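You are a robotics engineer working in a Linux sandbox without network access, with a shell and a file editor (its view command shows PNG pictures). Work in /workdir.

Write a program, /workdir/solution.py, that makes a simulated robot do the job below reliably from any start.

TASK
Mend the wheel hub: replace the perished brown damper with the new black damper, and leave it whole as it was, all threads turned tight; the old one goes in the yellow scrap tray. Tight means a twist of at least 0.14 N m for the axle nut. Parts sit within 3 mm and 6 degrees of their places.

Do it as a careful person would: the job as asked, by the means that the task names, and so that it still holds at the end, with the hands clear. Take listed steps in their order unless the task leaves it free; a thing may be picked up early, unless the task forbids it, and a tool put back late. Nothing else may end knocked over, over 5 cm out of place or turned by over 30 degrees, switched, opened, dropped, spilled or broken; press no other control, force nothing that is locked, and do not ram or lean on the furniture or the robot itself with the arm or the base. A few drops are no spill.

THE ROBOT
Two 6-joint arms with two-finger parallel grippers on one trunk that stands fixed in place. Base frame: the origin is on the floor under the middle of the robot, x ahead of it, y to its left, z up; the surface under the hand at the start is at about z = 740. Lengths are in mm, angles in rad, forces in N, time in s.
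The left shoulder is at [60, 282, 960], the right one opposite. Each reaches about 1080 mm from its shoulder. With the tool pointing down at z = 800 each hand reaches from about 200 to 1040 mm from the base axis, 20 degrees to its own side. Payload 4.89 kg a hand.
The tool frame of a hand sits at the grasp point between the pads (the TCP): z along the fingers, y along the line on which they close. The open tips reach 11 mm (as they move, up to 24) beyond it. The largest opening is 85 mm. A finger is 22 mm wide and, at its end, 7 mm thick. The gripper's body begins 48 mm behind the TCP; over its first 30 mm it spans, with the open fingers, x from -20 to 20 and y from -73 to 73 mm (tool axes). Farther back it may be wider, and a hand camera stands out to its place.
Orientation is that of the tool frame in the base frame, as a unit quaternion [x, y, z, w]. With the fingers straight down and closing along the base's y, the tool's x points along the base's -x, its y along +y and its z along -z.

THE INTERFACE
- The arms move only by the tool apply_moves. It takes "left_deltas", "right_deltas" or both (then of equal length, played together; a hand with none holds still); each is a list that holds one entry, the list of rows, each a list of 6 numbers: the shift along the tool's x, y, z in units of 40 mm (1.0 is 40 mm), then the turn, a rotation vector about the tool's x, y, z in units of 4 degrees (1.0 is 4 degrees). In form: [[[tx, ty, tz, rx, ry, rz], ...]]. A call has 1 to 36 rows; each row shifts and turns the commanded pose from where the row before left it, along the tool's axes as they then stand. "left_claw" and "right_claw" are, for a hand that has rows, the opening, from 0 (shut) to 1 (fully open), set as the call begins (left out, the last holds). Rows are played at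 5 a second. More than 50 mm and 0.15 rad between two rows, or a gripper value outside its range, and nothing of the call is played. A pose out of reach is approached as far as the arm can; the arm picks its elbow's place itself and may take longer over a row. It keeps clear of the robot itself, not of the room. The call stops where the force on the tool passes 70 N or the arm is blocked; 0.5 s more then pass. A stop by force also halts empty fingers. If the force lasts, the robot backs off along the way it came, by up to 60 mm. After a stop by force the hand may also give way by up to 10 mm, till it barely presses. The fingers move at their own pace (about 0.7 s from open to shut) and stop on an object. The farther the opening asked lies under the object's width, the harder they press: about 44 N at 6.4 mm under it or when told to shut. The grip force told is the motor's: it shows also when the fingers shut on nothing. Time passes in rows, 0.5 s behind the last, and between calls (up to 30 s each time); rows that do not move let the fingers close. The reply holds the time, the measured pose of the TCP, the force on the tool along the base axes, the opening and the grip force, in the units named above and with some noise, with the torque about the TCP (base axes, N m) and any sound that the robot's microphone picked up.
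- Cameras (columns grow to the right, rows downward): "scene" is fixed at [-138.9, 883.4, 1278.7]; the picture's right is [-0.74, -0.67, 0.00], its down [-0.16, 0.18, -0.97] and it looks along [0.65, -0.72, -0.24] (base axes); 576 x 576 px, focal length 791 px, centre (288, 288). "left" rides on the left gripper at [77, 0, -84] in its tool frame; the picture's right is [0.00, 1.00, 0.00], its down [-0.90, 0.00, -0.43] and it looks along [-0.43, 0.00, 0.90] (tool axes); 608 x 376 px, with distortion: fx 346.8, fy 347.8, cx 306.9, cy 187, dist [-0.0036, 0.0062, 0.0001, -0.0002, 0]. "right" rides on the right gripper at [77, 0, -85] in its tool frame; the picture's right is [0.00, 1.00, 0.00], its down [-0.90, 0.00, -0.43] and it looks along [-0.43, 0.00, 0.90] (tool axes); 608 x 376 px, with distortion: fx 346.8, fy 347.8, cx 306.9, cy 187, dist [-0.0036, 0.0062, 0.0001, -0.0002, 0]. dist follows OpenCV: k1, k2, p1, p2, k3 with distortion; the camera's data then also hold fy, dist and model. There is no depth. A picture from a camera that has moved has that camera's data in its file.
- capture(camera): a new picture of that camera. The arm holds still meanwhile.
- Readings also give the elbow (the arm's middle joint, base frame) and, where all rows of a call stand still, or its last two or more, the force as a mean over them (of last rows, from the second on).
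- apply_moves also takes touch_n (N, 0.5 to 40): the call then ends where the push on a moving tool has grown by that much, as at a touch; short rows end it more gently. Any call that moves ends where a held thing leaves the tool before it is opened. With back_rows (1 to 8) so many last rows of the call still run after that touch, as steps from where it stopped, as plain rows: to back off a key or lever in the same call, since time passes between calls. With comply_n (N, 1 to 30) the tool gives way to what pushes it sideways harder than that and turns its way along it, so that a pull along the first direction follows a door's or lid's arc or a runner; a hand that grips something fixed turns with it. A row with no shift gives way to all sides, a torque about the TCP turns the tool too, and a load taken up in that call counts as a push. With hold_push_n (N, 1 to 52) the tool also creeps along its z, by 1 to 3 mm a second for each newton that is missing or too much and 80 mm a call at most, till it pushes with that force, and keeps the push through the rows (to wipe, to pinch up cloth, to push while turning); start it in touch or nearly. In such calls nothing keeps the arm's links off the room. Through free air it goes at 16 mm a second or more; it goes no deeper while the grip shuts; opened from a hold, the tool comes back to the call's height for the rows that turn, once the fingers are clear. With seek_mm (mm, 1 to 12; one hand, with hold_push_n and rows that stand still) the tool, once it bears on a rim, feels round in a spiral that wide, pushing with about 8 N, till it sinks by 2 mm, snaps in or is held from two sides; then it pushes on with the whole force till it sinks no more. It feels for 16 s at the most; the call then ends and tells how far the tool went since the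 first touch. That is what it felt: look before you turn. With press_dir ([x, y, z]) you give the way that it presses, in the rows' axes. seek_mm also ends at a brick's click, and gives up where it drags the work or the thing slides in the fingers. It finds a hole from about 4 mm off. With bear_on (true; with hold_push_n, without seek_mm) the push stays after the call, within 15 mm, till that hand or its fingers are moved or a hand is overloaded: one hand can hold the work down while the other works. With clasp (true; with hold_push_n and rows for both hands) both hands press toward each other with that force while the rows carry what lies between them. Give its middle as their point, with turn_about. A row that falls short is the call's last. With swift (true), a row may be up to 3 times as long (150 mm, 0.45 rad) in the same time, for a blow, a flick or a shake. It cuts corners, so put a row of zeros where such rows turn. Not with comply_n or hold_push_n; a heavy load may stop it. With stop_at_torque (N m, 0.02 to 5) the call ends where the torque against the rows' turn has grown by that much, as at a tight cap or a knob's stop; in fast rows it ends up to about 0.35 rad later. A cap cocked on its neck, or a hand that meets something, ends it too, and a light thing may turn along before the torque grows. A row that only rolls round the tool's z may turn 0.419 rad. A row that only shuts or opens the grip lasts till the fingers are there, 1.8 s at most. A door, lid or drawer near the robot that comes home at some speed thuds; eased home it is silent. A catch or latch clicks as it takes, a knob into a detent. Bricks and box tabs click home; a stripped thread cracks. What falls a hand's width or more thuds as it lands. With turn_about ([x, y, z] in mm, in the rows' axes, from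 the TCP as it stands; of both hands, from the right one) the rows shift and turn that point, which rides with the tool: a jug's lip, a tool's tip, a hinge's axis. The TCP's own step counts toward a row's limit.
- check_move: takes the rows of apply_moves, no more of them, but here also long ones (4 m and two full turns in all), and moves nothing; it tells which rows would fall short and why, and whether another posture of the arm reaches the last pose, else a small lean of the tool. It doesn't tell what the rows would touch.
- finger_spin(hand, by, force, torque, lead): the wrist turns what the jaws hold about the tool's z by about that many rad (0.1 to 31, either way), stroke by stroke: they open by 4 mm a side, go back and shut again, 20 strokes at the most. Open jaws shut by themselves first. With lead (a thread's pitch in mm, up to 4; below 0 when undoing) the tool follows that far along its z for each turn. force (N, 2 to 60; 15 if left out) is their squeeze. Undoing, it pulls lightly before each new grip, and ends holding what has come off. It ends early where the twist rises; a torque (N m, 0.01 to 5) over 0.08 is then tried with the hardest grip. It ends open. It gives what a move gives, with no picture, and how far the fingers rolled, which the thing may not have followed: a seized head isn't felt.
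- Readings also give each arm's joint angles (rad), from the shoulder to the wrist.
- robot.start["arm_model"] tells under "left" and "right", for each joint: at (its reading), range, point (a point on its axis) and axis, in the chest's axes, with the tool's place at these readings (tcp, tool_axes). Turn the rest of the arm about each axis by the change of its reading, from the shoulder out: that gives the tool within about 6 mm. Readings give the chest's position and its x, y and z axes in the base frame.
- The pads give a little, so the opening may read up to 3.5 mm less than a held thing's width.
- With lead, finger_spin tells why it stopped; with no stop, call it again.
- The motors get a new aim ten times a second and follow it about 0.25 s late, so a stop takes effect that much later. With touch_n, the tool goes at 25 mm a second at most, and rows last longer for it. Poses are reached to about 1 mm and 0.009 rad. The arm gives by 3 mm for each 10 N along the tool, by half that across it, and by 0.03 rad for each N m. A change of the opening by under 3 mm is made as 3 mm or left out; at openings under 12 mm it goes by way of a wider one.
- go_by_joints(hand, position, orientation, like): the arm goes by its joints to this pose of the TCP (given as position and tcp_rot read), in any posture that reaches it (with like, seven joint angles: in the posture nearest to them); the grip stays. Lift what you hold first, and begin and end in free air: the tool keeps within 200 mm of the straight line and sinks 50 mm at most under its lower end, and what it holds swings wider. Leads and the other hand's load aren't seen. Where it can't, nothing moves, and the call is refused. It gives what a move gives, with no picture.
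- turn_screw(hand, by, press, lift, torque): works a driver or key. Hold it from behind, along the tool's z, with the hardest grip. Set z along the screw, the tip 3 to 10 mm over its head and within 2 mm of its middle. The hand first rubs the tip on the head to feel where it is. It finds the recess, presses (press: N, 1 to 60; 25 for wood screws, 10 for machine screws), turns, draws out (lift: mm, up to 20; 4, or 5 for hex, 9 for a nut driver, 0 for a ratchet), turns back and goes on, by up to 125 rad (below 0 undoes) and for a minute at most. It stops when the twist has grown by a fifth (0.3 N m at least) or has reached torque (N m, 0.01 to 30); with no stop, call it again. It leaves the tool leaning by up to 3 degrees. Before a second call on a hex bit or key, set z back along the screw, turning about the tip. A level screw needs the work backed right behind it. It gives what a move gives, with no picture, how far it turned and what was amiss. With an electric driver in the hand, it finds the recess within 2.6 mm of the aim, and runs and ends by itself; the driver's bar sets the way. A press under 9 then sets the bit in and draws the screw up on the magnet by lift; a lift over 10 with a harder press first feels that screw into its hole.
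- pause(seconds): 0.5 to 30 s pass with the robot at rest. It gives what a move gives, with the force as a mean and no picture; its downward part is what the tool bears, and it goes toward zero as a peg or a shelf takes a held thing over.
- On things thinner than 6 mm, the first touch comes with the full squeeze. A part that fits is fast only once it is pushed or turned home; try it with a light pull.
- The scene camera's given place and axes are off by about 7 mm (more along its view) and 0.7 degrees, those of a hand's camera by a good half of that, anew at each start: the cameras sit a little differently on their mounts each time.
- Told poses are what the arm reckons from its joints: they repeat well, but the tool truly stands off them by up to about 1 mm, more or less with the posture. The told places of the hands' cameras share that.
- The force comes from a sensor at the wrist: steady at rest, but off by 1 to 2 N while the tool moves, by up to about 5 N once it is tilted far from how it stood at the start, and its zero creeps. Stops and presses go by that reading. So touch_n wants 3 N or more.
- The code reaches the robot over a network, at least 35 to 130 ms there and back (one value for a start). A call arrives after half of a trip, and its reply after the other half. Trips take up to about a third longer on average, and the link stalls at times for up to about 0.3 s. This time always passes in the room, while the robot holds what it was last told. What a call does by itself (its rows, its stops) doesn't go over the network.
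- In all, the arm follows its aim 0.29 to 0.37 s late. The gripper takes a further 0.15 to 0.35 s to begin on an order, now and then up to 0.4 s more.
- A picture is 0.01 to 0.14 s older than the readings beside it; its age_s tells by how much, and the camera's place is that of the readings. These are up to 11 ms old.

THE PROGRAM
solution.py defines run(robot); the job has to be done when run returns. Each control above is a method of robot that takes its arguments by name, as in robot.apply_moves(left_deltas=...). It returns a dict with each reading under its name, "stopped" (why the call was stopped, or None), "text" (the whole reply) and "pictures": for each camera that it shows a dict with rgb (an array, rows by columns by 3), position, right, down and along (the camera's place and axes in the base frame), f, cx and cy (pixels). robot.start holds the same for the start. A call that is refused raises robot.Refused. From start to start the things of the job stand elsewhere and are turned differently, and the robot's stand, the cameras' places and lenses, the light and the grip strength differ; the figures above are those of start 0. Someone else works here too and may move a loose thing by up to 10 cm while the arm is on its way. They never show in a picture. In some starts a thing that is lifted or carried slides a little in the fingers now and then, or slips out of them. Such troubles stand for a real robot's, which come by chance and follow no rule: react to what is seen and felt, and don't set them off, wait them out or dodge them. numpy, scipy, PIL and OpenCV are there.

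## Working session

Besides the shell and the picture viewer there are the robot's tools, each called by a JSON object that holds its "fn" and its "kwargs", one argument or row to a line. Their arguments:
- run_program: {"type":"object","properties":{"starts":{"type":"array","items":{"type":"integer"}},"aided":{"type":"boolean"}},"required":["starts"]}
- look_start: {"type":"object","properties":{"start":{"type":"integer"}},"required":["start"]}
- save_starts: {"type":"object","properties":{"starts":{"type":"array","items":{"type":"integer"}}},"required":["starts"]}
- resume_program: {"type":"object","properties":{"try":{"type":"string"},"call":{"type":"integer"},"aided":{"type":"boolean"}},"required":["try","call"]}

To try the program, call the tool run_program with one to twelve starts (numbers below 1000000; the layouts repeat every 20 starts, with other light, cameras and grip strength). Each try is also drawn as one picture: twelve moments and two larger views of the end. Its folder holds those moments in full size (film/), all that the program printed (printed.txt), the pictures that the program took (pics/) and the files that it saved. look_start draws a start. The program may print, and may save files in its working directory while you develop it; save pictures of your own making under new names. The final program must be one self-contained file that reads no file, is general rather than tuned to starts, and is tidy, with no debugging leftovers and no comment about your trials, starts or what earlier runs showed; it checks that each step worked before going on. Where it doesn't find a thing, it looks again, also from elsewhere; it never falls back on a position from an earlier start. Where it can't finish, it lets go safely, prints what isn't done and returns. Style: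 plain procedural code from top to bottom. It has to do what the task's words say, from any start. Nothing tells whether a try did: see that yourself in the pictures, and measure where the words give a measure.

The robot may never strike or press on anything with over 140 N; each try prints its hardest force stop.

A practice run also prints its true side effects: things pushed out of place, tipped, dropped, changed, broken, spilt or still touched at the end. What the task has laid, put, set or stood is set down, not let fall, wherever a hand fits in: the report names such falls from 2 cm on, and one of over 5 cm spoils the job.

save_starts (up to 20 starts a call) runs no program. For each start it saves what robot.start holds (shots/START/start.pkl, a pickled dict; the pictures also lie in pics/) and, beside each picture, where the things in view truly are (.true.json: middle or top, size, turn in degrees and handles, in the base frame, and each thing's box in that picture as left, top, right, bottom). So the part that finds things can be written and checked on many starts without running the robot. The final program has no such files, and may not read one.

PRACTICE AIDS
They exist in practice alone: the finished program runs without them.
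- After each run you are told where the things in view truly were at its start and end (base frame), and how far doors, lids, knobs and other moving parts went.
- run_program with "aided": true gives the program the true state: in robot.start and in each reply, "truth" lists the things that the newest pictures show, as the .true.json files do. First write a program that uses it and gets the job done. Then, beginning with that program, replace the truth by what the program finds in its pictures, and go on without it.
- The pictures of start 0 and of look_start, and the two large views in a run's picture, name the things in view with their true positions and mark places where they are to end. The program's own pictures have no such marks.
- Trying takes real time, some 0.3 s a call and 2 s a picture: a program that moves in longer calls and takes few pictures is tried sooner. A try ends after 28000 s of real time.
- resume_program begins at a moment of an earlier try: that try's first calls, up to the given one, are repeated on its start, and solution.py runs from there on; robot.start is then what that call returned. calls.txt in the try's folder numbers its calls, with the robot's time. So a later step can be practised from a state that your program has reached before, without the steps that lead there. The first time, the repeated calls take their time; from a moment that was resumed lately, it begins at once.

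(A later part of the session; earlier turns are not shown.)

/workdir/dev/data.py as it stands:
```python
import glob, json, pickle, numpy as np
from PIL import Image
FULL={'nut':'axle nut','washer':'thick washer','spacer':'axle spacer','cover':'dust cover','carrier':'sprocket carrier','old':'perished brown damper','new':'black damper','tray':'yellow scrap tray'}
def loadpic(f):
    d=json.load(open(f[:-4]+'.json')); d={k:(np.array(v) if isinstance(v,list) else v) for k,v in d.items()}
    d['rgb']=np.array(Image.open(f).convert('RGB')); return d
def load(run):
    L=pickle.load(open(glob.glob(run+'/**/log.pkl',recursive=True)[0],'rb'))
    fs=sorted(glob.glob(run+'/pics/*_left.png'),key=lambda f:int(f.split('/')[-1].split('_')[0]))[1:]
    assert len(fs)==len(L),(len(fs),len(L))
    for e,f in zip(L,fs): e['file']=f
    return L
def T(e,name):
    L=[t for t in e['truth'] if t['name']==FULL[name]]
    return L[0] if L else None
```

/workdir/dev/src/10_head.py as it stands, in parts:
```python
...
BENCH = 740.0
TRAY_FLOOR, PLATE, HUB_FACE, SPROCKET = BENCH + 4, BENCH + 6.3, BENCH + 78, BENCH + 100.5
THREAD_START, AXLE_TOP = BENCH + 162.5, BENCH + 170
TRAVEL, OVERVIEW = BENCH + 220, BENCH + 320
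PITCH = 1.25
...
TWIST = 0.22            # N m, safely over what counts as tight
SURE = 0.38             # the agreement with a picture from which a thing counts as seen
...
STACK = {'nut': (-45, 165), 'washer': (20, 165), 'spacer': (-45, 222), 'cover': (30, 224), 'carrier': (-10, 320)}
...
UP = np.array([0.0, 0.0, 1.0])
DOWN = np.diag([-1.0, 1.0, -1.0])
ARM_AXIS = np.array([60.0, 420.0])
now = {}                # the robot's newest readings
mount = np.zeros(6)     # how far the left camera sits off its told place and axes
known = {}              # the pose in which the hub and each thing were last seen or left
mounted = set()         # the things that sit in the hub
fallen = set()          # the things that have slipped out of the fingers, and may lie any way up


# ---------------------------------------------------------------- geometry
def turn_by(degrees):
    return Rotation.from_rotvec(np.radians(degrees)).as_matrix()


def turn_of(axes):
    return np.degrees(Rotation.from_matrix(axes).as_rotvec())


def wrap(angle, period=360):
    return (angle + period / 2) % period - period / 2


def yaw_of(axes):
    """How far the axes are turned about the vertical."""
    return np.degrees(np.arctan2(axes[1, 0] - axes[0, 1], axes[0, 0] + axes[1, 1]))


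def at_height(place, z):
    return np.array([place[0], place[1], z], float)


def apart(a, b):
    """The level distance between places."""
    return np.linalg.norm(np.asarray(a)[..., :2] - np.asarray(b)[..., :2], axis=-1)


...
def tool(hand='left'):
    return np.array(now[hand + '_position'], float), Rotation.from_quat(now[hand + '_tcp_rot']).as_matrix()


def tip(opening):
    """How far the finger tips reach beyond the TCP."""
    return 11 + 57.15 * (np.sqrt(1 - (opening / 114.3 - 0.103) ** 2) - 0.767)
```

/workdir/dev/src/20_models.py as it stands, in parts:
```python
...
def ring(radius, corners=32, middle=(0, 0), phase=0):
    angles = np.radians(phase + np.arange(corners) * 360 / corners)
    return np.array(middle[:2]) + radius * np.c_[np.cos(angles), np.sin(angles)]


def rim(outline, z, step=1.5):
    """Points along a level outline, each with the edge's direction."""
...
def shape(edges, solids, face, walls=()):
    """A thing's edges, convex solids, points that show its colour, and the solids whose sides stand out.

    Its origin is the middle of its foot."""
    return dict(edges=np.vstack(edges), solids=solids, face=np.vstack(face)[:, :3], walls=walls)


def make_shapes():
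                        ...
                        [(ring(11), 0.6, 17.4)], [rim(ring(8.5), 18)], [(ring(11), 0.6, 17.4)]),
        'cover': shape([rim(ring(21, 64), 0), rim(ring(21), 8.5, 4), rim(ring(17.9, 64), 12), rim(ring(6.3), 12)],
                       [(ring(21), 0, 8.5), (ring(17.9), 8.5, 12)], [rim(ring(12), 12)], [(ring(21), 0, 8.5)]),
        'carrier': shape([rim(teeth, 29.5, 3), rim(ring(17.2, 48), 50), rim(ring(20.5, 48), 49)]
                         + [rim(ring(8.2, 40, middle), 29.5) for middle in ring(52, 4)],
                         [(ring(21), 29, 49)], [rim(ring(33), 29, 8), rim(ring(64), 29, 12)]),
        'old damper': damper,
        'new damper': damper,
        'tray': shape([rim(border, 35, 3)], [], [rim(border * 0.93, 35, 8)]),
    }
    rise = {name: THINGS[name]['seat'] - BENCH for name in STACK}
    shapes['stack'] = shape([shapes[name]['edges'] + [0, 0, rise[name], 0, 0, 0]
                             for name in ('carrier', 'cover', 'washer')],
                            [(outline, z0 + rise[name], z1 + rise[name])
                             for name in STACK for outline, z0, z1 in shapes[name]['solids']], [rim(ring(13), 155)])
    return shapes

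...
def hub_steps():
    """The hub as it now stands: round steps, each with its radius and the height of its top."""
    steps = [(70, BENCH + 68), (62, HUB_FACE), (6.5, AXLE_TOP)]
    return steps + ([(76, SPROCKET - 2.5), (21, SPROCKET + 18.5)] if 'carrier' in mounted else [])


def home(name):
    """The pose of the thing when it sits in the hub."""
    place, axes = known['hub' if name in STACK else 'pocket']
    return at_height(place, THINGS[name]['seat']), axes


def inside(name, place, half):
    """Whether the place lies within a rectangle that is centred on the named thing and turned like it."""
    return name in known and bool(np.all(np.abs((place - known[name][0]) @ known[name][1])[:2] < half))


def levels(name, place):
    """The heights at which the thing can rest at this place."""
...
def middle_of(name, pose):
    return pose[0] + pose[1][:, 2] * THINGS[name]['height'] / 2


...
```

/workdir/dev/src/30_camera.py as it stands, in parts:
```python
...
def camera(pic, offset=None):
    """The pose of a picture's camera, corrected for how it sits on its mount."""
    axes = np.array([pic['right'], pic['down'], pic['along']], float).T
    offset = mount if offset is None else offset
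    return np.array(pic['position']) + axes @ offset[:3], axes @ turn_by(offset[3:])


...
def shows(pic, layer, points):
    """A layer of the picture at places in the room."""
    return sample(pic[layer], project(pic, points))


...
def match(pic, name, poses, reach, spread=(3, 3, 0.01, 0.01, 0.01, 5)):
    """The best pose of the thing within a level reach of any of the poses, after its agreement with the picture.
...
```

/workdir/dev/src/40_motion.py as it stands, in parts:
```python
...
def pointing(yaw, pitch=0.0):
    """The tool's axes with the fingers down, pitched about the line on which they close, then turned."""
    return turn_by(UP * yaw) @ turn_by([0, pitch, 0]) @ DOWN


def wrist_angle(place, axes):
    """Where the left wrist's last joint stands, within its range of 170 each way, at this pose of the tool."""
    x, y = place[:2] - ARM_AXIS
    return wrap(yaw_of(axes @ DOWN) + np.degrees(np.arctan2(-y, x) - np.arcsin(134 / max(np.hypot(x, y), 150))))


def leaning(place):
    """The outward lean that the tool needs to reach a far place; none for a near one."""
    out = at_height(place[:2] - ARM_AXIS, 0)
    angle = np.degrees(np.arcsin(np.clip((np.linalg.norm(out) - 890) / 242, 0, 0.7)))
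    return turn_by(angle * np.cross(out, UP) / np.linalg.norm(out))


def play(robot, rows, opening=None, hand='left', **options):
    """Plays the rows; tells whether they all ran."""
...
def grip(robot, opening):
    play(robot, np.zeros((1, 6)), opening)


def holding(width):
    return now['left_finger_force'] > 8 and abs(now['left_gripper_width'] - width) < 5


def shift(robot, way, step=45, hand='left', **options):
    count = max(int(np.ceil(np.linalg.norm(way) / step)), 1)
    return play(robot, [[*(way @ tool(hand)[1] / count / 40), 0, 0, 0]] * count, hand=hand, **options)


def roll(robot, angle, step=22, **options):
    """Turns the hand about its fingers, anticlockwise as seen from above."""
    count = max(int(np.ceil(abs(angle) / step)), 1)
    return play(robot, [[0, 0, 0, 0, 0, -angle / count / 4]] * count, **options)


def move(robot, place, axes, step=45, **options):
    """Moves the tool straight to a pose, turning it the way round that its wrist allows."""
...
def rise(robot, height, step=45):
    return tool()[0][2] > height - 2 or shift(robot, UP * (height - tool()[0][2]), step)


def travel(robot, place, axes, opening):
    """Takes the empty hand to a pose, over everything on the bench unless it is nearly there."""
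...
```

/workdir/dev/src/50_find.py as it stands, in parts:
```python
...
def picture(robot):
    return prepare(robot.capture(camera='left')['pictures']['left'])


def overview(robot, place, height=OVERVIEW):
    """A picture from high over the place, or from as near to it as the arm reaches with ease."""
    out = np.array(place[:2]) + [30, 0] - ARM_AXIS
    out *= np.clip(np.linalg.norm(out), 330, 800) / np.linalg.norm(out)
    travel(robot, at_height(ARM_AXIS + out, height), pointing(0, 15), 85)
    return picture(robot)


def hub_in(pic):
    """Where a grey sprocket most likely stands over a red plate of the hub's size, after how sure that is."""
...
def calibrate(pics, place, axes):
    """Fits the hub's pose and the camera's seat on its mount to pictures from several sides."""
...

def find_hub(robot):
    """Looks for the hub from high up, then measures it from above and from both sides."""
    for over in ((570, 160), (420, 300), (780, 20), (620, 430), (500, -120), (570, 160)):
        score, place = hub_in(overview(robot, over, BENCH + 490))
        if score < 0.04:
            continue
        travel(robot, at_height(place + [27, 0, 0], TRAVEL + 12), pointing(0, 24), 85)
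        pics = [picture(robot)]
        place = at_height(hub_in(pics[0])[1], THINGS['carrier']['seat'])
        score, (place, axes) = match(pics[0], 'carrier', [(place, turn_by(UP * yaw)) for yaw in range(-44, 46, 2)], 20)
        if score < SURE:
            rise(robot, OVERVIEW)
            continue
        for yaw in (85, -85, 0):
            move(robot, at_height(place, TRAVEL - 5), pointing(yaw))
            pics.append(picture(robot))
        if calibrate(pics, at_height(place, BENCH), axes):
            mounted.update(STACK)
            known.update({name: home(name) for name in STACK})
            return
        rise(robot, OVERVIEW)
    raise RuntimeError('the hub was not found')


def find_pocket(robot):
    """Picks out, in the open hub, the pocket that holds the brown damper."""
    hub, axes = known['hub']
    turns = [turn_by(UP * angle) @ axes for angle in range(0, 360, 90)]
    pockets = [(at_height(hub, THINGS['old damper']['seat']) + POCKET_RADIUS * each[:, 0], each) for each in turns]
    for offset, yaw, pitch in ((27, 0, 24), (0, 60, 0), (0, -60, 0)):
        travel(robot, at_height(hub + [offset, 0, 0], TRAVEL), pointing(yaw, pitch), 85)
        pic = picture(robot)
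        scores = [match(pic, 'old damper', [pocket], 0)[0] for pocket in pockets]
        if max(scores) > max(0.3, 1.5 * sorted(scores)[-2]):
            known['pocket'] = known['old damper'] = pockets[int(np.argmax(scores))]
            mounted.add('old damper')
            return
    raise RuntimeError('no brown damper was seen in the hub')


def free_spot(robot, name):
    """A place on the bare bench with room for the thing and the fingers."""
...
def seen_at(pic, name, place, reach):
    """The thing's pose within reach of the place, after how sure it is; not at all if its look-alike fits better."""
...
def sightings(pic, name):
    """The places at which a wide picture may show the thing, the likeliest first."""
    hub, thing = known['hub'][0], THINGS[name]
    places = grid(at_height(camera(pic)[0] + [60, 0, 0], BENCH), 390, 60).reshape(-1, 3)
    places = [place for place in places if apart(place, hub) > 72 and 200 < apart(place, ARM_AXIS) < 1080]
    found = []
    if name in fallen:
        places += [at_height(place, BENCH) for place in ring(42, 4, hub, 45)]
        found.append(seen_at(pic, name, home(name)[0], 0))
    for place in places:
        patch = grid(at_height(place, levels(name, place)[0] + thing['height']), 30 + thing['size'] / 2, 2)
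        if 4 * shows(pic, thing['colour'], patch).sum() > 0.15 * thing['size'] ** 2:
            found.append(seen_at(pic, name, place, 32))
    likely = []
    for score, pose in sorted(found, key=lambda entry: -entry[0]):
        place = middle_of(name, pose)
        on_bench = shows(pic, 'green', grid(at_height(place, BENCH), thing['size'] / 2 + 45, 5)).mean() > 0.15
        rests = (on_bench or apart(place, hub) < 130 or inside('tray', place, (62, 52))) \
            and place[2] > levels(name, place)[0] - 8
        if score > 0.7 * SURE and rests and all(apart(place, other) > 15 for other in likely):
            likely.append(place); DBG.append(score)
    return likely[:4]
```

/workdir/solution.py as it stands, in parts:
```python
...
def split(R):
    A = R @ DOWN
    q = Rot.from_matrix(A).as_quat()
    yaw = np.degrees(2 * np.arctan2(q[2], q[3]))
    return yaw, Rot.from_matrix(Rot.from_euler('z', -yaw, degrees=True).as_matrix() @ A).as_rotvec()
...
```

```bash
cd /workdir && python3 - <<'E'
f='dev/src/20_models.py'; s=open(f).read()
s=s.replace("shape([rim(border, 35, 3)], [], [rim(border * 0.93, 35, 8)])","shape([rim(border, 35, 3), rim(border * 0.95, 0, 3)], [(border * 0.95, 0, 35)],\n                      [rim(border * 0.93, 35, 8)])"); open(f,'w').write(s)
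f='dev/src/50_find.py'; s=open(f).read()
a=s.index('def find_hub'); b=s.index('def find_pocket')
s=s[:a]+'''def find_hub(robot):
    """Looks for the hub from high up, then measures it from above and from both sides."""
    for over in ((570, 160), (420, 300), (780, 20), (620, 430), (500, -120), (600, 120)):
        score, place = hub_in(overview(robot, over, BENCH + 490))
        if score < 0.04:
            continue
        pics = [overview(robot, place, BENCH + 370)]
        place = at_height(hub_in(pics[0])[1], THINGS['carrier']['seat'])
        score, (place, axes) = match(pics[0], 'carrier', [(place, turn_by(UP * yaw)) for yaw in range(-44, 46, 2)],
                                     24, (5, 5, 5, 0.01, 0.01, 5))
        if score < 0.7 * SURE:
            continue
        for ahead, height, yaw, pitch in ((27, 12, 0, 24), (0, 0, 85, 0), (0, 0, -85, 0), (0, -10, 0, 0)):
            move(robot, at_height(place + [ahead, 0, 0], TRAVEL + height), pointing(yaw, pitch))
            pics.append(picture(robot))
        if calibrate(pics, at_height(place, BENCH), axes):
            mounted.update(STACK)
            known.update({name: home(name) for name in STACK})
            return
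    raise RuntimeError('the hub was not found')


'''+s[b:]
s=s.replace("likely.append(place); DBG.append(score)","likely.append(place)")
s=s.replace('''    travel(robot, at_height(ARM_AXIS + out, height), pointing(0, 15), 85)
''','''    rise(robot, min(height, OVERVIEW))
    move(robot, at_height(ARM_AXIS + out, height), pointing(0, 15), opening=85)
''')
s+='''def search(robot, name):
    """Looks over the bench from one place after another; yields each pose of the thing that a second view bears out."""
    offsets = ((-70, -170), (-40, 200), (-170, 0), (60, -300), (-170, -330), (-150, 330), (40, 20), (-40, -480))
    places = [known[name][0]] if name in known else []
    for over in places + [known['hub'][0] + at_height(offset, 0) for offset in offsets]:
        pic = overview(robot, over)
        for place in sightings(pic, name):
            aside = 45 if place[1] > camera(pic)[0][1] else -45
            score, pose = seen_at(overview(robot, place + [0, aside, 0]), name, place, 30 if name == 'tray' else 3)
            if score > SURE:
                yield pose


'''
open(f,'w').write(s)
E
cat > dev/src/60_handle.py <<'E'
# ---------------------------------------------------------------- picking up

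def tilt_of(axes):
    return np.degrees(np.arccos(np.clip(axes[2, 2], -1, 1)))


def crowding(name, tcp, axes, width, pic):
    """How badly the open hand at this pose would meet the hub, the other things, or what else the picture shows."""
    end, half = tip(width), width / 2 + 6
    tips = np.array([[x, side * (half + y), end] for x in (-12, 0, 12) for y in (0, 8, 15) for side in (-1, 1)])
    body = [[x, y, end - 42] for x in (-21, 0, 21) for y in (-74, -60, -45, 45, 60, 74)]
    body += [[x, y, -46] for x in (-21, 0, 21) for y in range(-40, 41, 10)]
    body += [[x, y, -72] for x in (60, 80, 100) for y in (-20, 0, 20)]
    points = tcp + np.vstack([tips, body]) @ axes.T
    blocks = [(known['hub'][0], radius, top) for radius, top in hub_steps()]
    blocks += [(known[other][0], THINGS[other]['size'] / 2, known[other][0][2] + THINGS[other]['height'])
               for other in THINGS if other in known and other != name and other not in mounted]
    met = sum(((apart(points, middle) < radius + 3) & (points[:, 2] < top)).any() for middle, radius, top in blocks)
    if pic is None or known[name][0][2] > BENCH + 2:
        return 3 * met
    under = (tcp + tips @ axes.T) * [1, 1, 0] + UP * BENCH
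    return 3 * met + 3 * max((shows(pic, 'seen', under) - shows(pic, 'green', under)).mean() - 0.15, 0)


def best_grip(name, pic=None, shunned=()):
    """The tool's pose and the width for taking the thing as it lies, and whether it can be fitted in that grip."""
    thing, (place, own) = THINGS[name], known[name]
    if 'damper' in name:
        options = [(180, 8, 50, 0), (0, 8, 50, 1), (90, 0, 22, 2), (-90, 0, 22, 2)]
    else:
        options = [(turn, 0, thing['width'], 0) for turn in range(30, 390, 60 if name == 'nut' else 15)]
    lean = leaning(place)
    grips = []
    for turn, ahead, width, cost in options:
        axes = lean @ own @ pointing(turn)
        tcp = place + own @ [ahead, 0, thing['bite']] - axes[:, 2] * tip(width)
        fits = width == thing['width'] and tilt_of(lean) < 3
        if name == 'new damper':
            fits = fits and abs(wrist_angle(home(name)[0], home(name)[1] @ pointing(turn))) < 160
        cost += abs(yaw_of(axes @ DOWN)) / 200 + 2 * (not fits) + 20 * (abs(wrist_angle(tcp, axes)) > 164)
        cost += crowding(name, tcp, axes, width, pic) + 3 * sum(axes[:, 1] @ other[:, 1] > 0.8 for other in shunned)
        grips.append((cost, tcp, axes, width, fits))
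    return min(grips, key=lambda entry: entry[0])[1:]


def note(name, pose):
    """Notes where the thing is, and whether it sits in the hub."""
    (place, axes), (seat, seat_axes), repeat = pose, home(name), THINGS[name]['repeat']
    known[name] = pose
    mounted.discard(name)
    if apart(place, seat) < 3.5 and tilt_of(axes) < 6:
        known[name] = at_height(seat, place[2]), axes
        turned = name != 'nut' and repeat and abs(wrap(yaw_of(axes) - yaw_of(seat_axes), repeat)) > 5
        if name == 'nut' or (place[2] < seat[2] + 3 and not turned):
            mounted.add(name)


def hover(robot, name, pic=None, shunned=()):
    tcp, axes, width, _ = best_grip(name, pic, shunned)
    travel(robot, at_height(tcp, min(tcp[2] + 70, TRAVEL)), axes, width + 12)


def look_closely(robot, name):
    """Looks at the thing from just over where it should be; gives the picture if it is there."""
    hover(robot, name)
    pic = picture(robot)
    score, pose = seen_at(pic, name, middle_of(name, known[name]), 4 if name in mounted else 14)
    if score < (0.7 * SURE if name in mounted else SURE):
        return None
    note(name, pose)
    return pic


def locate(robot, name):
    """Ends with the open hand over the thing, and gives the picture that shows it there."""
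    pic = look_closely(robot, name) if name not in missing else None
    if pic is not None:
        return pic
    if name in mounted:
        mounted.discard(name)
        fallen.add(name)
    for pose in search(robot, name):
        note(name, pose)
        pic = look_closely(robot, name)
        if pic is not None:
            missing.discard(name)
            return pic
    raise RuntimeError('the ' + name + ' was not found')


def take(robot, name, pic, shunned):
    """Grips the thing under the hand. Gives its pose in the tool's frame and the grip's kind, or None."""
    tcp, axes, width, fits = best_grip(name, pic, shunned)
    hover(robot, name, pic, shunned)
    move(robot, tcp + UP * min(THINGS[name]['height'] + 8, 30), axes, 20)
    aim(robot, tcp, axes, touch_n=6)
    if now['stopped']:
        shift(robot, UP * 1.5)
    if tool()[0][2] - tcp[2] > 0.6 * (THINGS[name]['height'] - THINGS[name]['bite']) + 1:
        shunned.append(axes)
        return None
    score, (place, own) = match(picture(robot), name, [known[name]], 2)
    if name in mounted:
        place, own = known[name]
    elif score < 0.7 * SURE or apart(place, known[name][0]) > 3:
        return None
    grip(robot, 0)
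    if not holding(width):
        grip(robot, width + 12)
        shunned.append(axes)
        return None
    tcp, axes = tool()
    return dict(place=(place - tcp) @ axes * [1, 0, 1], axes=axes.T @ own, width=width, fits=fits)


# ---------------------------------------------------------------- carrying and setting down

def held_pose(held):
    tcp, axes = tool()
    return tcp + axes @ held['place'], axes @ held['axes']


def hand_for(held, place, own):
    """The tool's pose that gives the held thing this pose."""
    axes = own @ held['axes'].T
    return place - axes @ held['place'], axes


def handiest(held, own, repeat):
    """Of the axes that differ from these by whole repeats of a turn, those that leave the hand least turned."""
    yaw = yaw_of(own @ held['axes'].T @ DOWN)
    return turn_by(UP * ((wrap(yaw, repeat) if repeat else 0) - yaw)) @ own


def still_held(robot, name, held):
    """Whether the thing is still in the fingers; if not, it is to be looked for, first of all under the hand."""
    if holding(held['width']):
        return True
    known[name] = at_height(tool()[0], BENCH), np.eye(3)
    fallen.add(name)
    missing.add(name)
    grip(robot, held['width'] + 12)
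    return False


def carry(robot, name, held, place, own):
    """Lifts the held thing clear of the axle and brings it to a pose; tells whether it is still held."""
    tcp, axes = hand_for(held, place, own)
    height = max(AXLE_TOP + 16 + tcp[2] - place[2], tcp[2])
    mounted.discard(name)
    for goal, turned, step in ((at_height(tool()[0], height), tool()[1], 20), (at_height(tcp, height), axes, 40),
                               (tcp, axes, 40)):
        if np.linalg.norm(tool()[0] - goal) > 1 or np.linalg.norm(turn_of(tool()[1].T @ turned)) > 1:
            move(robot, goal, turned, step)
        if not still_held(robot, name, held):
            return False
    return True


def check_grip(robot, name, held):
    """Looks whether the thing has slid in the fingers, and notes how it sits now."""
    pic, (place, own), (tcp, axes) = picture(robot), held_pose(held), tool()
    steady, unmoved = match(pic, name, [(place, own)], 0)
    turns = range(-12, 13, 2) if THINGS[name]['repeat'] else [0]
    score, pose = match(pic, name, [(place - UP * sag, turn_by(UP * turn) @ own)
                                    for sag in (0, 3, 6, 9) for turn in turns], 6, (3, 3, 3, 1, 1, 5))
    if steady > score - 0.06 and apart(unmoved[0], place) < 1.5:
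        score, pose = steady, unmoved
    if score > 0.7 * SURE:
        change = pose[1] @ own.T
        if tilt_of(change) < 3:
            change = turn_by(UP * yaw_of(change) * bool(THINGS[name]['repeat']))
        held.update(place=(pose[0] - tcp) @ axes, axes=axes.T @ change @ own)


def let_go(robot, name, held, level):
    place, own = held_pose(held)
    known[name] = at_height(place, level), turn_by(UP * yaw_of(own) * bool(THINGS[name]['repeat']))
    grip(robot, held['width'] + 12)
    shift(robot, UP * 40, 20)


def lower(robot, name, held, level):
    """Lowers the held thing until it bears on something; gives how far its foot then is over the level."""
    force = 10 if name == 'carrier' or level > PLATE else 4
    shift(robot, UP * (level - 6 - held_pose(held)[0][2]), 3, touch_n=force)
    return held_pose(held)[0][2] - level


def put_down(robot, name, held, spot):
    """Sets the held thing on the bench."""
    own = turn_by(UP * 180) if 'damper' in name else handiest(held, np.eye(3), THINGS[name]['repeat'])
    if carry(robot, name, held, spot + UP * 20, own):
        lower(robot, name, held, BENCH)
        if still_held(robot, name, held):
            let_go(robot, name, held, BENCH)


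def put_in_tray(robot, name, held):
    """Sets the held thing on the tray's floor, following the tray if it is moved; tells whether the hand is free."""
    for _ in range(5):
        place, axes = known['tray']
        own = leaning(place) @ handiest(held, turn_by(UP * 90) @ axes, 180)
        for height in (AXLE_TOP + 16, BENCH + 60):
            if height > AXLE_TOP:
                if not carry(robot, name, held, at_height(place, height), own):
                    return True
            else:
                move(robot, *hand_for(held, at_height(place, height), own), 30)
                if not still_held(robot, name, held):
                    return True
            pic = picture(robot)
            score, pose = match(pic, 'tray', [known['tray']], 6)
            if score < 0.5:
                score, pose = max((score, pose), seen_at(pic, 'tray', place, 120), key=lambda entry: entry[0])
            if score > SURE:
                known['tray'] = pose
            if apart(known['tray'][0], place) > 12:
                break
        else:
            low = lower(robot, name, held, TRAY_FLOOR) < 20
            if not still_held(robot, name, held):
                return True
            pic, floor = picture(robot), rim(ring(40, 32, place), TRAY_FLOOR)[:, :3]
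            if low and shows(pic, 'yellow', floor).sum() > 4 * shows(pic, 'green', floor).sum():
                let_go(robot, name, held, TRAY_FLOOR)
                return True
    return False


def put_in_hub(robot, name, held):
    """Slides the held thing onto the axle or into its pocket; tells whether the hand is free."""
    seat, axes = home(name)
    mouth = AXLE_TOP if name in STACK else HUB_FACE
    level = THREAD_START if name == 'nut' else seat[2]
    for _ in range(3):
        own = handiest(held, axes, 0 if name == 'nut' else THINGS[name]['repeat'])
        if not carry(robot, name, held, at_height(seat, mouth + (16 if name in STACK else 24)), own):
            return True
        check_grip(robot, name, held)
        aim(robot, *hand_for(held, at_height(seat, mouth + 5), own), touch_n=6)
        if lower(robot, name, held, level) > 4 and holding(held['width']):
            feel_home(robot, name, held, level)
        if not still_held(robot, name, held):
            return True
        if held_pose(held)[0][2] < level + 4:
            let_go(robot, name, held, level)
            note(name, (at_height(seat, level), known[name][1]))
            return True
    return False


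def feel_home(robot, name, held, level):
    """Feels for the way in with a thing that has come to bear too high."""
    if name == 'carrier' and held_pose(held)[0][2] < level + 24:
        for angle in (6, -12, 18, -24, 12):
            roll(robot, angle, 1, hold_push_n=10)
            if held_pose(held)[0][2] < level + 4 or not holding(held['width']):
                return
    else:
        play(robot, np.zeros((3, 6)), hold_push_n=12, seek_mm=5)
        if holding(held['width']) and held_pose(held)[0][2] > level + 4:
            shift(robot, UP * 4)
            lower(robot, name, held, level)


# ---------------------------------------------------------------- the axle nut

def grip_nut(robot, yaw, foot):
    """Grips the nut on the axle across its flats."""
    nut = THINGS['nut']
    tcp = at_height(known['hub'][0], foot + nut['bite'] + tip(nut['width']) + 0.4)
    if now['left_gripper_width'] < 28:
        grip(robot, 30)
    roll(robot, wrist_angle(tcp, pointing(yaw)) - wrist_angle(*tool()))
    aim(robot, tcp, pointing(yaw))
    grip(robot, 0)
    if not holding(nut['width']):
        raise RuntimeError('the nut is not between the fingers')


def stroke_range(flats):
    """The lowest yaw at which the hand fits flats at this yaw, and how far the wrist can turn up from it."""
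    zero = wrist_angle(known['hub'][0], pointing(0))
    low = flats + 60 * np.ceil((-163 - zero - flats) / 60)
    return low, 60 * np.floor((164 - zero - low) / 60)


def pulls_free(robot):
    """Whether the nut follows a light pull."""
    return shift(robot, UP * 6, 2, touch_n=6) and now['left_wrist_force'][2] > -4


def unscrew(robot):
    """Turns the nut off its thread, stroke by stroke, and ends holding it."""
    foot = known['nut'][0][2]
    if foot < THINGS['nut']['seat'] + 1:
        roll(robot, 8, 1)
    low, span = stroke_range(yaw_of(tool()[1] @ DOWN))
    for _ in range(16):
        if foot > THREAD_START - 1.2 and (pulls_free(robot) or not holding(THINGS['nut']['width'])):
            return
        grip_nut(robot, low, foot)
        roll(robot, span)
        foot = min(foot + PITCH * span / 360, THREAD_START)
    raise RuntimeError('the nut does not come off')


def start_thread(robot):
    """Turns the nut back and then forward under a light push until it holds; gives how far it has gone on."""
    low, span = stroke_range(yaw_of(known['nut'][1]) + 30)
    for _ in range(5):
        grip_nut(robot, low + span - 120, THREAD_START)
        roll(robot, 120, 8, hold_push_n=4)
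        roll(robot, -240, 8, hold_push_n=4)
        if not pulls_free(robot):
            return 240
        shift(robot, -UP * 8, 2, touch_n=5)
    raise RuntimeError('the nut does not catch its thread')


def twist_borne(robot):
    """Tries the nut with the fingers, a degree at a time; gives the twist that it bore, in N m."""
    locate(robot, 'nut')
    rest = now['left_moment'][2]
    grip_nut(robot, wrap(yaw_of(known['nut'][1]) + 30, 60) - 0.5, known['nut'][0][2])
    twist = 0
    for _ in range(10):
        roll(robot, -1)
        twist = max(twist, now['left_moment'][2] - rest)
        if twist > TWIST:
            break
    grip(robot, 31)
    return twist


def tighten(robot):
    """Runs the nut down in long strokes while it is sure to be loose, then turns it tight and tries it."""
    turned = start_thread(robot)
    low, span = stroke_range(yaw_of(tool()[1] @ DOWN))
    loose = 360 * ((THREAD_START - THINGS['nut']['seat']) / PITCH - 0.8)
    while turned + 60 < loose:
        angle = min(span, 60 * ((loose - turned) // 60))
        grip_nut(robot, low + span, THREAD_START - PITCH * turned / 360)
        roll(robot, -angle)
        turned += angle
    foot = THREAD_START - PITCH * turned / 360
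    for _ in range(5):
        grip_nut(robot, wrap(yaw_of(tool()[1] @ DOWN), 60), foot)
        now.update(robot.finger_spin(hand='left', by=12, force=30, lead=PITCH, torque=TWIST))
        shift(robot, UP * 30, 15)
        twist, foot = twist_borne(robot), known['nut'][0][2]
        if twist > 0.85 * TWIST:
            if foot > THINGS['nut']['seat'] + 2:
                raise RuntimeError('the nut is tight but stands too high')
            return
    raise RuntimeError('the nut does not come tight')


E
cat > dev/src/70_job.py <<'E'
# ---------------------------------------------------------------- the job

def bring(robot, name, goal):
    """Brings the thing to the bench, the tray or the hub, and goes on until a picture shows it there."""
    shunned, spot = [], free_spot(robot, name) if goal == 'bench' else None
    for _ in range(12):
        pic = locate(robot, name)
        place = middle_of(name, known[name])
        if {'bench': apart(place, known['hub'][0]) > 80 + THINGS[name]['size'] / 2,
                'tray': inside('tray', place, (55, 45)), 'hub': name in mounted}[goal]:
            return
        if spot is None and not best_grip(name, pic, shunned)[3]:
            spot = free_spot(robot, name)
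            continue
        origin, on_axle = at_height(place, BENCH), name == 'nut' and name in mounted
        held = take(robot, name, pic, shunned)
        if held is None:
            shift(robot, UP * 40, 20)
            continue
        if on_axle:
            unscrew(robot)
        if goal == 'bench' or not held['fits']:
            put_down(robot, name, held, spot)
        elif not (put_in_tray if goal == 'tray' else put_in_hub)(robot, name, held):
            put_down(robot, name, held, origin if levels(name, origin) == [BENCH] else free_spot(robot, name))
        shunned.clear()
    raise RuntimeError('the ' + name + ' does not get to the ' + goal)


def scrap_old_damper(robot):
    find_pocket(robot)
    known['tray'] = next(search(robot, 'tray'), None)
    if known['tray'] is None:
        raise RuntimeError('the scrap tray was not found')
    bring(robot, 'old damper', 'tray')


def stand_clear(robot):
    """Opens the hand, after setting down whatever it holds, and takes it up out of the way."""
    if now['left_finger_force'] > 8 and now['left_gripper_width'] > 5:
        shift(robot, UP * (BENCH - tool()[0][2]), 5, touch_n=8)
        grip(robot, now['left_gripper_width'] + 12)
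    rise(robot, OVERVIEW, 30)


def run(robot):
    for memory in (now, known, mounted, fallen, missing):
        memory.clear()
    mount[:] = 0
    now.update(robot.start)
    steps = [('find the hub', find_hub, ())]
    steps += [('take off the ' + name, bring, (name, 'bench')) for name in STACK]
    steps += [('put the old damper in the tray', scrap_old_damper, ())]
    steps += [('fit the ' + name, bring, (name, 'hub')) for name in ['new damper', *reversed(STACK)]]
    steps += [('tighten the nut', tighten, ())]
    try:
        shift(robot, [430, -520, 1180] - tool('right')[0], hand='right')
        while steps:
            _, step, arguments = steps[0]
            step(robot, *arguments)
            steps.pop(0)
        print('The hub is mended and its nut is tight.')
    except (RuntimeError, robot.Refused) as trouble:
        print(f'Stopped: {trouble}. Not done: {", ".join(step[0] for step in steps)}.')
    stand_clear(robot)
E
python3 - <<'E'
f='/workdir/dev/src/10_head.py'; s=open(f).read()
s=s.replace("may lie any way up\n","may lie any way up\nmissing = set()         # those of them that have not been seen since\n"); open(f,'w').write(s)
f='/workdir/dev/src/50_find.py'; s=open(f).read()
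s=s.replace("pointing(0, 15), opening=85)","pointing(0, 15), opening=None if now['left_finger_force'] > 8 else 85)"); open(f,'w').write(s)
E
sed -n 120,140p runs/010_start3/printed.txt | cut -c1-150; sed -n 1,25p runs/010_start3/printed.txt | cut -c1-150
```

```text
nut stroke t401 p[537.1 254.1 924.9] F[1.2, -1.5, 0.1] w18.7 g22 | T[537.0, 255.0, 903.0] y150 tilt0 inhand[ 1. -1. 22.] dyaw-90 
[-0.13, 0.08, -0.01]
nut stroke t411 p[537.  253.9 923.7] F[1.0, -1.8, 0.2] w19.1 g21 | T[537.0, 255.0, 902.0] y-90 tilt0 inhand[ 1. -1. 22.] dyaw30 
[-0.1, 0.09, -0.01]
nut stroke t421 p[537.3 254.1 922.8] F[1.3, -2.1, -0.3] w18.7 g21 | T[537.0, 255.0, 901.0] y30 tilt0 inhand[ 1. -1. 22.] dyaw150 
[-0.16, 0.12, -0.01]
nut stroke t430 p[537.1 254.3 922.1] F[1.2, -2.5, 0.2] w18.7 g21 | T[537.0, 255.0, 900.0] y150 tilt0 inhand[ 1. -1. 22.] dyaw-89 
[-0.12, 0.15, 0.0]
nut spin t462 p[537.4 254.6 921.7] F[0.6, 0.6, -0.2] w29.2 g0 | T[537.0, 255.0, 900.0] y-107 tilt0 inhand[ 1.  0. 22.] dyaw-91 the twist at the wrist 
   | fingers rolled: 4.346; strokes: 4; stopped: the twist at the wrist rose to the torque asked for
[-0.1, -0.02, -0.01]
nut twist t466 p[537.2 254.7 920.8] F[0.3, 0.5, 0.0] w19.1 g26 | T[537.0, 255.0, 900.0] y-107 tilt0 inhand[ 0.  0. 21.] dyaw-90 
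[-0.1, 0.01, 0.11]
nut twist t467 p[537.2 254.7 920.8] F[-1.1, 0.5, 0.4] w19.1 g27 | T[537.0, 255.0, 900.0] y-107 tilt0 inhand[ 0.  0. 21.] dyaw-89 
[-0.16, -0.06, 0.14]
nut twist t468 p[537.3 254.8 920.8] F[-1.1, 1.1, 1.2] w19.1 g26 | T[537.0, 255.0, 900.0] y-108 tilt0 inhand[ 0.  0. 21.] dyaw-89 
[-0.07, -0.08, 0.21]
nut twist t468 p[537.2 254.8 920.8] F[0.0, 1.2, 0.1] w19.1 g27 | T[537.0, 255.0, 900.0] y-109 tilt0 inhand[ 0.  0. 21.] dyaw-89 
[-0.21, 0.02, 0.29]
nut grip t23 p[537.1 254.9 920.6] F[0.7, -2.6, 0.1] w18.7 g27 | T[537.0, 255.0, 900.0] y-90 tilt0 inhand[ 0.  0. 21.] dyaw-90 
undo [-0.07, 0.03, -0.11]
undo [-0.04, 0.01, -0.1]
undo [-0.02, 0.09, -0.08]
nut stroke t39 p[537.5 254.4 921.9] F[4.7, -1.9, 1.8] w19.1 g22 | T[537.0, 255.0, 901.0] y-90 tilt0 inhand[-1.  0. 21.] dyaw150 
nut stroke t49 p[537.5 254.7 922.3] F[0.9, -2.9, -0.4] w18.7 g21 | T[537.0, 255.0, 902.0] y150 tilt0 inhand[-1.  0. 20.] dyaw30 
nut stroke t59 p[537.5 254.7 924. ] F[3.7, 1.4, -0.5] w18.7 g22 | T[537.0, 255.0, 902.0] y30 tilt0 inhand[-1.  0. 22.] dyaw-90 
nut stroke t69 p[537.7 254.5 925.2] F[1.5, -2.4, 2.5] w18.7 g21 | T[537.0, 255.0, 903.0] y-90 tilt0 inhand[-1.  0. 22.] dyaw150 
nut stroke t79 p[537.8 254.  925.2] F[4.5, -1.9, 1.4] w19.1 g22 | T[537.0, 255.0, 904.0] y150 tilt0 inhand[-1.  0. 21.] dyaw30 
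nut stroke t89 p[537.3 254.8 926.4] F[0.2, 0.8, 2.3] w18.7 g21 | T[537.0, 255.0, 905.0] y30 tilt0 inhand[-0.  0. 21.] dyaw-90 
nut stroke t99 p[537.6 254.4 926.9] F[3.4, -1.5, 1.6] w18.7 g22 | T[537.0, 255.0, 906.0] y-90 tilt0 inhand[-1.  0. 21.] dyaw150 
nut stroke t109 p[537.4 254.7 928.1] F[0.4, -2.5, 2.0] w18.7 g21 | T[537.0, 255.0, 907.0] y150 tilt0 inhand[-1.  0. 21.] dyaw30 
nut pull t110 p[537.4 254.7 928.1] F[1.0, 0.7, -1.6] w18.7 g21 | T[537.0, 255.0, 907.0] y150 tilt0 inhand[-1.  0. 21.] dyaw30  the force on the tool c
nut stroke t120 p[537.3 254.5 928.4] F[1.0, 0.4, 0.0] w18.7 g21 | T[537.0, 255.0, 907.0] y30 tilt0 inhand[-1. -0. 21.] dyaw-90 
nut pull t121 p[537.2 254.4 933.6] F[0.1, 0.7, -0.9] w18.7 g22 | T[537.0, 255.0, 912.0] y30 tilt0 inhand[-1. -0. 22.] dyaw-90 
nut lifted t122 p[537.1 254.5 947. ] F[0.2, 0.4, 0.0] w18.7 g22 | T[536.0, 255.0, 926.0] y30 tilt0 inhand[-1.  1. 21.] dyaw-90 
nut across t125 p[492.7 420.7 947.3] F[0.1, 0.4, -0.7] w18.7 g22 | T[493.0, 421.0, 926.0] y-90 tilt0 inhand[-0.  0. 21.] dyaw-90 
nut over t127 p[491.6 419.5 776.1] F[0.8, 0.6, -0.2] w18.7 g22 | T[492.0, 420.0, 754.0] y-90 tilt0 inhand[-0.  0. 22.] dyaw-90 
nut parked t130 p[492.2 419.6 766.3] F[0.6, 0.6, -0.1] w31.6 g0 | T[492.0, 420.0, 745.0] y-90 tilt0 inhand[ 0.  0. 21.] dyaw-90 
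washer high t134 p[537.  254.3 960.1] F[0.1, 0.5, -0.2] w42.5 g0 | T[537.0, 255.0, 893.0] y-90 tilt0 inhand[-0.  1. 67.] dyaw-90 
washer at t136 p[536.9 255.8 915.4] F[1.0, 0.8, 0.2] w42.5 g0 | T[537.0, 255.0, 893.0] y-90 tilt0 inhand[-0. -1. 22.] dyaw-90 
washer grip t138 p[537.1 255.4 915.1] F[1.1, -1.6, 0.1] w30.0 g27 | T[537.0, 256.0, 893.0] y-90 tilt1 inhand[ 0.  1. 22.] dyaw-90 
washer lifted t139 p[537.5 255.5 946.2] F[0.5, 1.1, -0.6] w30.0 g27 | T[537.0, 256.0, 924.0] y-90 tilt1 inhand[ 1.  1. 22.] dyaw-90 
washer across t140 p[556.3 420.4 946.6] F[0.4, 0.8, 0.2] w30.0 g27 | T[556.0, 421.0, 924.0] y-90 tilt2 inhand[ 0.  1. 23.] dyaw-90 
washer over t142 p[557.  419.5 774.7] F[0.4, 0.6, -0.3] w30.0 g27 | T[557.0, 420.0, 753.0] y-90 tilt2 inhand[ 0.  0. 22.] dyaw-90 
```

```bash
cd /workdir && cat > dev/shim.py <<'E'


# ---- dev shim
import pickle, sys, traceback, time as _time
_FULL={'nut':'axle nut','washer':'thick washer','spacer':'axle spacer','cover':'dust cover','carrier':'sprocket carrier','old damper':'perished brown damper','new damper':'black damper','tray':'yellow scrap tray'}
_LOG=[]; _F=[]; _EV=[]
def _w(s):
    _F[0].write('%6.1f %s\n'%(now.get('t',0),s)); _F[0].flush()
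def _stack():
    f=sys._getframe(2); o=[]; nm=''
    while f and f.f_code.co_name!='run':
        if not f.f_code.co_name.startswith('_') and f.f_code.co_name not in('play','picture','<lambda>'):
            o.append(f.f_code.co_name)
            if isinstance(f.f_locals.get('name'),str): nm=f.f_locals['name']
        f=f.f_back
    return '>'.join(o[::-1]),nm
def _tr(n):
    L=[t for t in now.get('truth') or [] if t['name']==_FULL.get(n)]
    return 'T%s z%s y%.0f t%.0f'%(L[0]['centre'][:2],L[0]['foot_top_z'][0],L[0]['yaw'],L[0]['tilt']) if L else 'T-'
class _R:
    def __init__(s,r): s.r=r; s.start=r.start; s.Refused=r.Refused
    def __getattr__(s,k):
        def _call(**kw):
            st,nm=_stack(); r=getattr(s.r,k)(**kw)
            if k=='capture':
                now['truth']=r.get('truth')
                _LOG.append(dict(tag=st+' '+nm,name=nm,p=tool()[0],R=tool()[1],w=now['left_gripper_width'],truth=r.get('truth'),t=now['t'],mount=mount.copy(),known=dict(known),mounted=set(mounted),fallen=set(fallen)))
                pickle.dump(_LOG,open('log.pkl','wb')); _w('PIC %d %s %s'%(len(_LOG)-1,st,nm))
            else:
                now.update(r); p,R=tool()
                ex='; '.join(l for l in r['text'].split('\n') if not l.startswith(('left_','right_','chest','t:','left joints','right joints')))
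                _w('%s [%s] p%s y%.0f w%.1f g%.0f F%s Mz%.2f %s %s'%(st,nm,p.round(1),yaw_of(R@DOWN),r['left_gripper_width'],r['left_finger_force'],r['left_wrist_force'],r['left_moment'][2],_tr(nm or 'nut'),ex[:200]))
                if 'left the tool' in (r['stopped'] or ''): _EV.append('%.0f SLIP %s %s %s'%(now['t'],nm,(p-known['hub'][0]).round(),_tr(nm)))
            return r
        return _call
def _wrapf(n,fmt):
    f=globals()[n]
    def _g(*a,**k):
        t0=_time.process_time(); r=f(*a,**k); s=fmt(a,r,sys._getframe(1).f_code.co_name)
        if s: _w('   %s %s (%.1fs)'%(n,s,_time.process_time()-t0))
        return r
    globals()[n]=_g
def _fm(a,r,c): return c not in('seen_at','sightings') and '%s %.2f %s y%.1f t%.1f %s'%(a[1],r[0],r[1][0].round(1),yaw_of(r[1][1]),tilt_of(r[1][1]),_tr(a[1]))
def _ev(n):
    f=globals()[n]
    def _g(*a,**k):
        _EV.append('%.0f %s %s'%(now['t'],n,a[1] if len(a)>1 else '')); return f(*a,**k)
    globals()[n]=_g
_wrapf('match',_fm); _wrapf('seen_at',_fm)
_wrapf('sightings',lambda a,r,c:'%s %s'%(a[1],np.round(r).tolist())); _wrapf('hub_in',lambda a,r,c:'%.3f %s'%r)
_wrapf('calibrate',lambda a,r,c:'%s %s %s'%(r,known.get('hub',[0])[0],mount.round(2))); _wrapf('free_spot',lambda a,r,c:'%s %s'%(a[1],(r-known['hub'][0]).round()))
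_wrapf('twist_borne',lambda a,r,c:_EV.append('twist %.2f'%r) or '%.2f'%r)
for _n in ('search','feel_home','stand_up'):
    if _n in globals(): _ev(_n)
_run=run
def run(robot):
    _F[:]=[open('log.txt','w')]; _LOG.clear(); _EV.clear()
    try: _run(_R(robot))
    except Exception: print(traceback.format_exc()[-900:])
    print('t',now['t'],'; '.join(_EV)[-600:])
E
cat > dev/build.sh <<'E'
#!/bin/bash
cd /workdir; cat dev/src/*.py > solution.py
[ "$1" = final ] || cat $1 dev/shim.py >> solution.py
python3 -m pyflakes solution.py 2>/dev/null; python3 -c "exec(open('/workdir/solution.py').read())"; wc -l solution.py; awk 'length>120{print FILENAME": "FNR}' dev/src/*.py
E
chmod +x dev/build.sh; dev/build.sh
```

```text
1107 solution.py
dev/src/50_find.py: 12
```

{"fn": "run_program", "kwargs": {
  "starts": [4,11,17],
  "aided": true
}}

```text
start 4: the program ran to its end; ended at 299 s after 198 calls; force stops 0; side effects: none; picture: runs/011_start4/film.png
truly, at the start (base frame, mm): black damper middle [544.0, -48.0, 753.0], turned -31.0 degrees; sprocket carrier middle [687.0, 105.0, 836.0], turned -90.0 degrees; dust cover middle [687.0, 105.0, 867.0], turned -90.0 degrees; axle spacer middle [687.0, 105.0, 882.0], turned -90.0 degrees; thick washer middle [687.0, 105.0, 893.0], turned -90.0 degrees; axle nut middle [687.0, 105.0, 900.0], turned -90.0 degrees; hub scrap top [727.0, -145.0, 744.0], turned -90.0 degrees; ribbed board middle [547.0, 305.0, 748.0], turned -90.0 degrees; green roller middle [572.0, -400.0, 758.0], turned -90.0 degrees; green roller middle [637.0, -400.0, 758.0], turned -90.0 degrees
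truly, at the end (base frame, mm): black damper middle [544.0, -48.0, 753.0], turned -31.0 degrees; black damper middle [725.0, 105.0, 815.0], turned 0.0 degrees; black damper middle [687.0, 143.0, 815.0], turned 90.0 degrees; black damper middle [649.0, 105.0, 815.0], turned -180.0 degrees; sprocket carrier middle [675.0, 417.0, 765.0], turned -90.0 degrees; dust cover middle [716.0, 329.0, 746.0], turned -91.0 degrees; axle spacer middle [642.0, 328.0, 749.0], turned -90.0 degrees; thick washer middle [706.0, 272.0, 742.0], turned -90.0 degrees; axle nut middle [644.0, 272.0, 745.0], turned 60.0 degrees; perished brown damper middle [724.0, -144.0, 757.0], turned -180.0 degrees; hub scrap top [727.0, -145.0, 744.0], turned -90.0 degrees; yellow scrap tray middle [727.0, -145.0, 757.0], turned -90.0 degrees; green roller middle [702.0, -400.0, 758.0], turned -90.0 degrees; green roller middle [637.0, -400.0, 758.0], turned -90.0 degrees; green roller middle [572.0, -400.0, 758.0], turned -90.0 degrees; roller board middle [637.0, -435.0, 746.0], turned -90.0 degrees
Traceback (most recent call last):
  File "solution.py", line 1105, in run
    try: _run(_R(robot))
         ~~~~^^^^^^^^^^^
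  File "solution.py", line 1042, in run
    step(robot, *arguments)
    ~~~~^^^^^^^^^^^^^^^^^^^
  File "solution.py", line 989, in bring
    pic = locate(robot, name)
  File "solution.py", line 699, in locate
    pic = look_closely(robot, name) if name not in missing else None
          ~~~~~~~~~~~~^^^^^^^^^^^^^
  File "solution.py", line 688, in look_closely
    hover(robot, name)
    ~~~~~^^^^^^^^^^^^^
  File "solution.py", line 682, in hover
    tcp, axes, width, _ = best_grip(name, pic, shunned)
                          ~~~~~~~~~^^^^^^^^^^^^^^^^^^^^
  File "solution.py", line 650, in best_grip
    thing, (place, own) = THINGS[name], known[name]
                                        ~~~~~^^^^^^
KeyError: 'new damper'

t 299.1 156 SLIP washer [ -0.  -1. 210.] T[687.0, 105.0] z891.0 y-90 t0; 157 search washer; 262 search tray

start 11: the program ran to its end; ended at 333 s after 227 calls; force stops 0; side effects: none; picture: runs/011_start11/film.png
truly, at the start (base frame, mm): black damper middle [520.0, 183.0, 753.0], turned -145.0 degrees; sprocket carrier middle [487.0, 305.0, 836.0], turned -90.0 degrees; dust cover middle [487.0, 305.0, 867.0], turned -90.0 degrees; axle spacer middle [487.0, 305.0, 882.0], turned -90.0 degrees; thick washer middle [487.0, 305.0, 893.0], turned -90.0 degrees; axle nut middle [487.0, 305.0, 900.0], turned -90.0 degrees; hub scrap top [394.0, 51.0, 744.0], turned 170.0 degrees; yellow scrap tray middle [394.0, 51.0, 757.0], turned 170.0 degrees; leaflet middle [704.0, 359.0, 873.0], turned -93.0 degrees
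truly, at the end (base frame, mm): black damper middle [520.0, 183.0, 753.0], turned -145.0 degrees; black damper middle [487.0, 343.0, 815.0], turned 90.0 degrees; black damper middle [449.0, 305.0, 815.0], turned -180.0 degrees; sprocket carrier middle [479.0, 621.0, 765.0], turned -90.0 degrees; dust cover middle [516.0, 530.0, 746.0], turned -91.0 degrees; axle spacer middle [443.0, 528.0, 749.0], turned -91.0 degrees; thick washer middle [508.0, 470.0, 742.0], turned -18.0 degrees; axle nut middle [442.0, 469.0, 745.0], turned 120.0 degrees; perished brown damper middle [391.0, 49.0, 757.0], turned -100.0 degrees; hub scrap top [394.0, 51.0, 744.0], turned 170.0 degrees; yellow scrap tray middle [394.0, 51.0, 757.0], turned 170.0 degrees; green roller middle [372.0, -200.0, 758.0], turned -90.0 degrees; green roller middle [437.0, -200.0, 758.0], turned -90.0 degrees; green roller middle [502.0, -200.0, 758.0], turned -90.0 degrees; roller board middle [437.0, -235.0, 746.0], turned -90.0 degrees; green roller middle [372.0, -270.0, 758.0], turned -90.0 degrees
Traceback (most recent call last):
  File "solution.py", line 1105, in run
    try: _run(_R(robot))
         ~~~~^^^^^^^^^^^
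  File "solution.py", line 1042, in run
    step(robot, *arguments)
    ~~~~^^^^^^^^^^^^^^^^^^^
  File "solution.py", line 989, in bring
    pic = locate(robot, name)
  File "solution.py", line 699, in locate
    pic = look_closely(robot, name) if name not in missing else None
          ~~~~~~~~~~~~^^^^^^^^^^^^^
  File "solution.py", line 688, in look_closely
    hover(robot, name)
    ~~~~~^^^^^^^^^^^^^
  File "solution.py", line 682, in hover
    tcp, axes, width, _ = best_grip(name, pic, shunned)
                          ~~~~~~~~~^^^^^^^^^^^^^^^^^^^^
  File "solution.py", line 650, in best_grip
    thing, (place, own) = THINGS[name], known[name]
                                        ~~~~~^^^^^^
KeyError: 'new damper'

t 333.2 300 search tray

start 17: the program ran to its end; ended at 279 s after 184 calls; force stops 0; side effects: none; picture: runs/011_start17/film.png
truly, at the start (base frame, mm): black damper middle [495.0, 110.0, 753.0], turned -118.0 degrees; sprocket carrier middle [487.0, 305.0, 836.0], turned -90.0 degrees; dust cover middle [487.0, 305.0, 867.0], turned -90.0 degrees; axle spacer middle [487.0, 305.0, 882.0], turned -90.0 degrees; thick washer middle [487.0, 305.0, 893.0], turned -90.0 degrees; axle nut middle [487.0, 305.0, 900.0], turned -90.0 degrees; hub scrap top [324.0, 211.0, 744.0], turned 9.0 degrees; yellow scrap tray middle [324.0, 211.0, 757.0], turned 9.0 degrees; leaflet middle [694.0, 435.0, 873.0], turned -90.0 degrees; green roller middle [502.0, -200.0, 758.0], turned -90.0 degrees; green roller middle [437.0, -200.0, 758.0], turned -90.0 degrees; green roller middle [372.0, -200.0, 758.0], turned -90.0 degrees; ribbed board middle [347.0, 505.0, 748.0], turned -90.0 degrees
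truly, at the end (base frame, mm): black damper middle [495.0, 110.0, 753.0], turned -118.0 degrees; black damper middle [525.0, 305.0, 815.0], turned 0.0 degrees; black damper middle [487.0, 343.0, 815.0], turned 90.0 degrees; black damper middle [449.0, 305.0, 815.0], turned -180.0 degrees; sprocket carrier middle [477.0, 622.0, 765.0], turned -91.0 degrees; dust cover middle [517.0, 528.0, 746.0], turned -90.0 degrees; axle spacer middle [441.0, 526.0, 749.0], turned -90.0 degrees; thick washer middle [507.0, 469.0, 742.0], turned -90.0 degrees; axle nut middle [444.0, 469.0, 745.0], turned 120.0 degrees; perished brown damper middle [325.0, 211.0, 757.0], turned 98.0 degrees; hub scrap top [324.0, 211.0, 744.0], turned 9.0 degrees; yellow scrap tray middle [324.0, 211.0, 757.0], turned 9.0 degrees; ribbed board middle [347.0, 505.0, 748.0], turned -90.0 degrees; leaflet middle [694.0, 435.0, 873.0], turned -90.0 degrees; green roller middle [372.0, -200.0, 758.0], turned -90.0 degrees; white slide middle [352.0, -585.0, 757.0], turned 0.0 degrees
Traceback (most recent call last):
  File "solution.py", line 1105, in run
    try: _run(_R(robot))
         ~~~~^^^^^^^^^^^
  File "solution.py", line 1042, in run
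    step(robot, *arguments)
    ~~~~^^^^^^^^^^^^^^^^^^^
  File "solution.py", line 989, in bring
    pic = locate(robot, name)
  File "solution.py", line 699, in locate
    pic = look_closely(robot, name) if name not in missing else None
          ~~~~~~~~~~~~^^^^^^^^^^^^^
  File "solution.py", line 688, in look_closely
    hover(robot, name)
    ~~~~~^^^^^^^^^^^^^
  File "solution.py", line 682, in hover
    tcp, axes, width, _ = best_grip(name, pic, shunned)
                          ~~~~~~~~~^^^^^^^^^^^^^^^^^^^^
  File "solution.py", line 650, in best_grip
    thing, (place, own) = THINGS[name], known[name]
                                        ~~~~~^^^^^^
KeyError: 'new damper'

t 278.8 244 search tray
```

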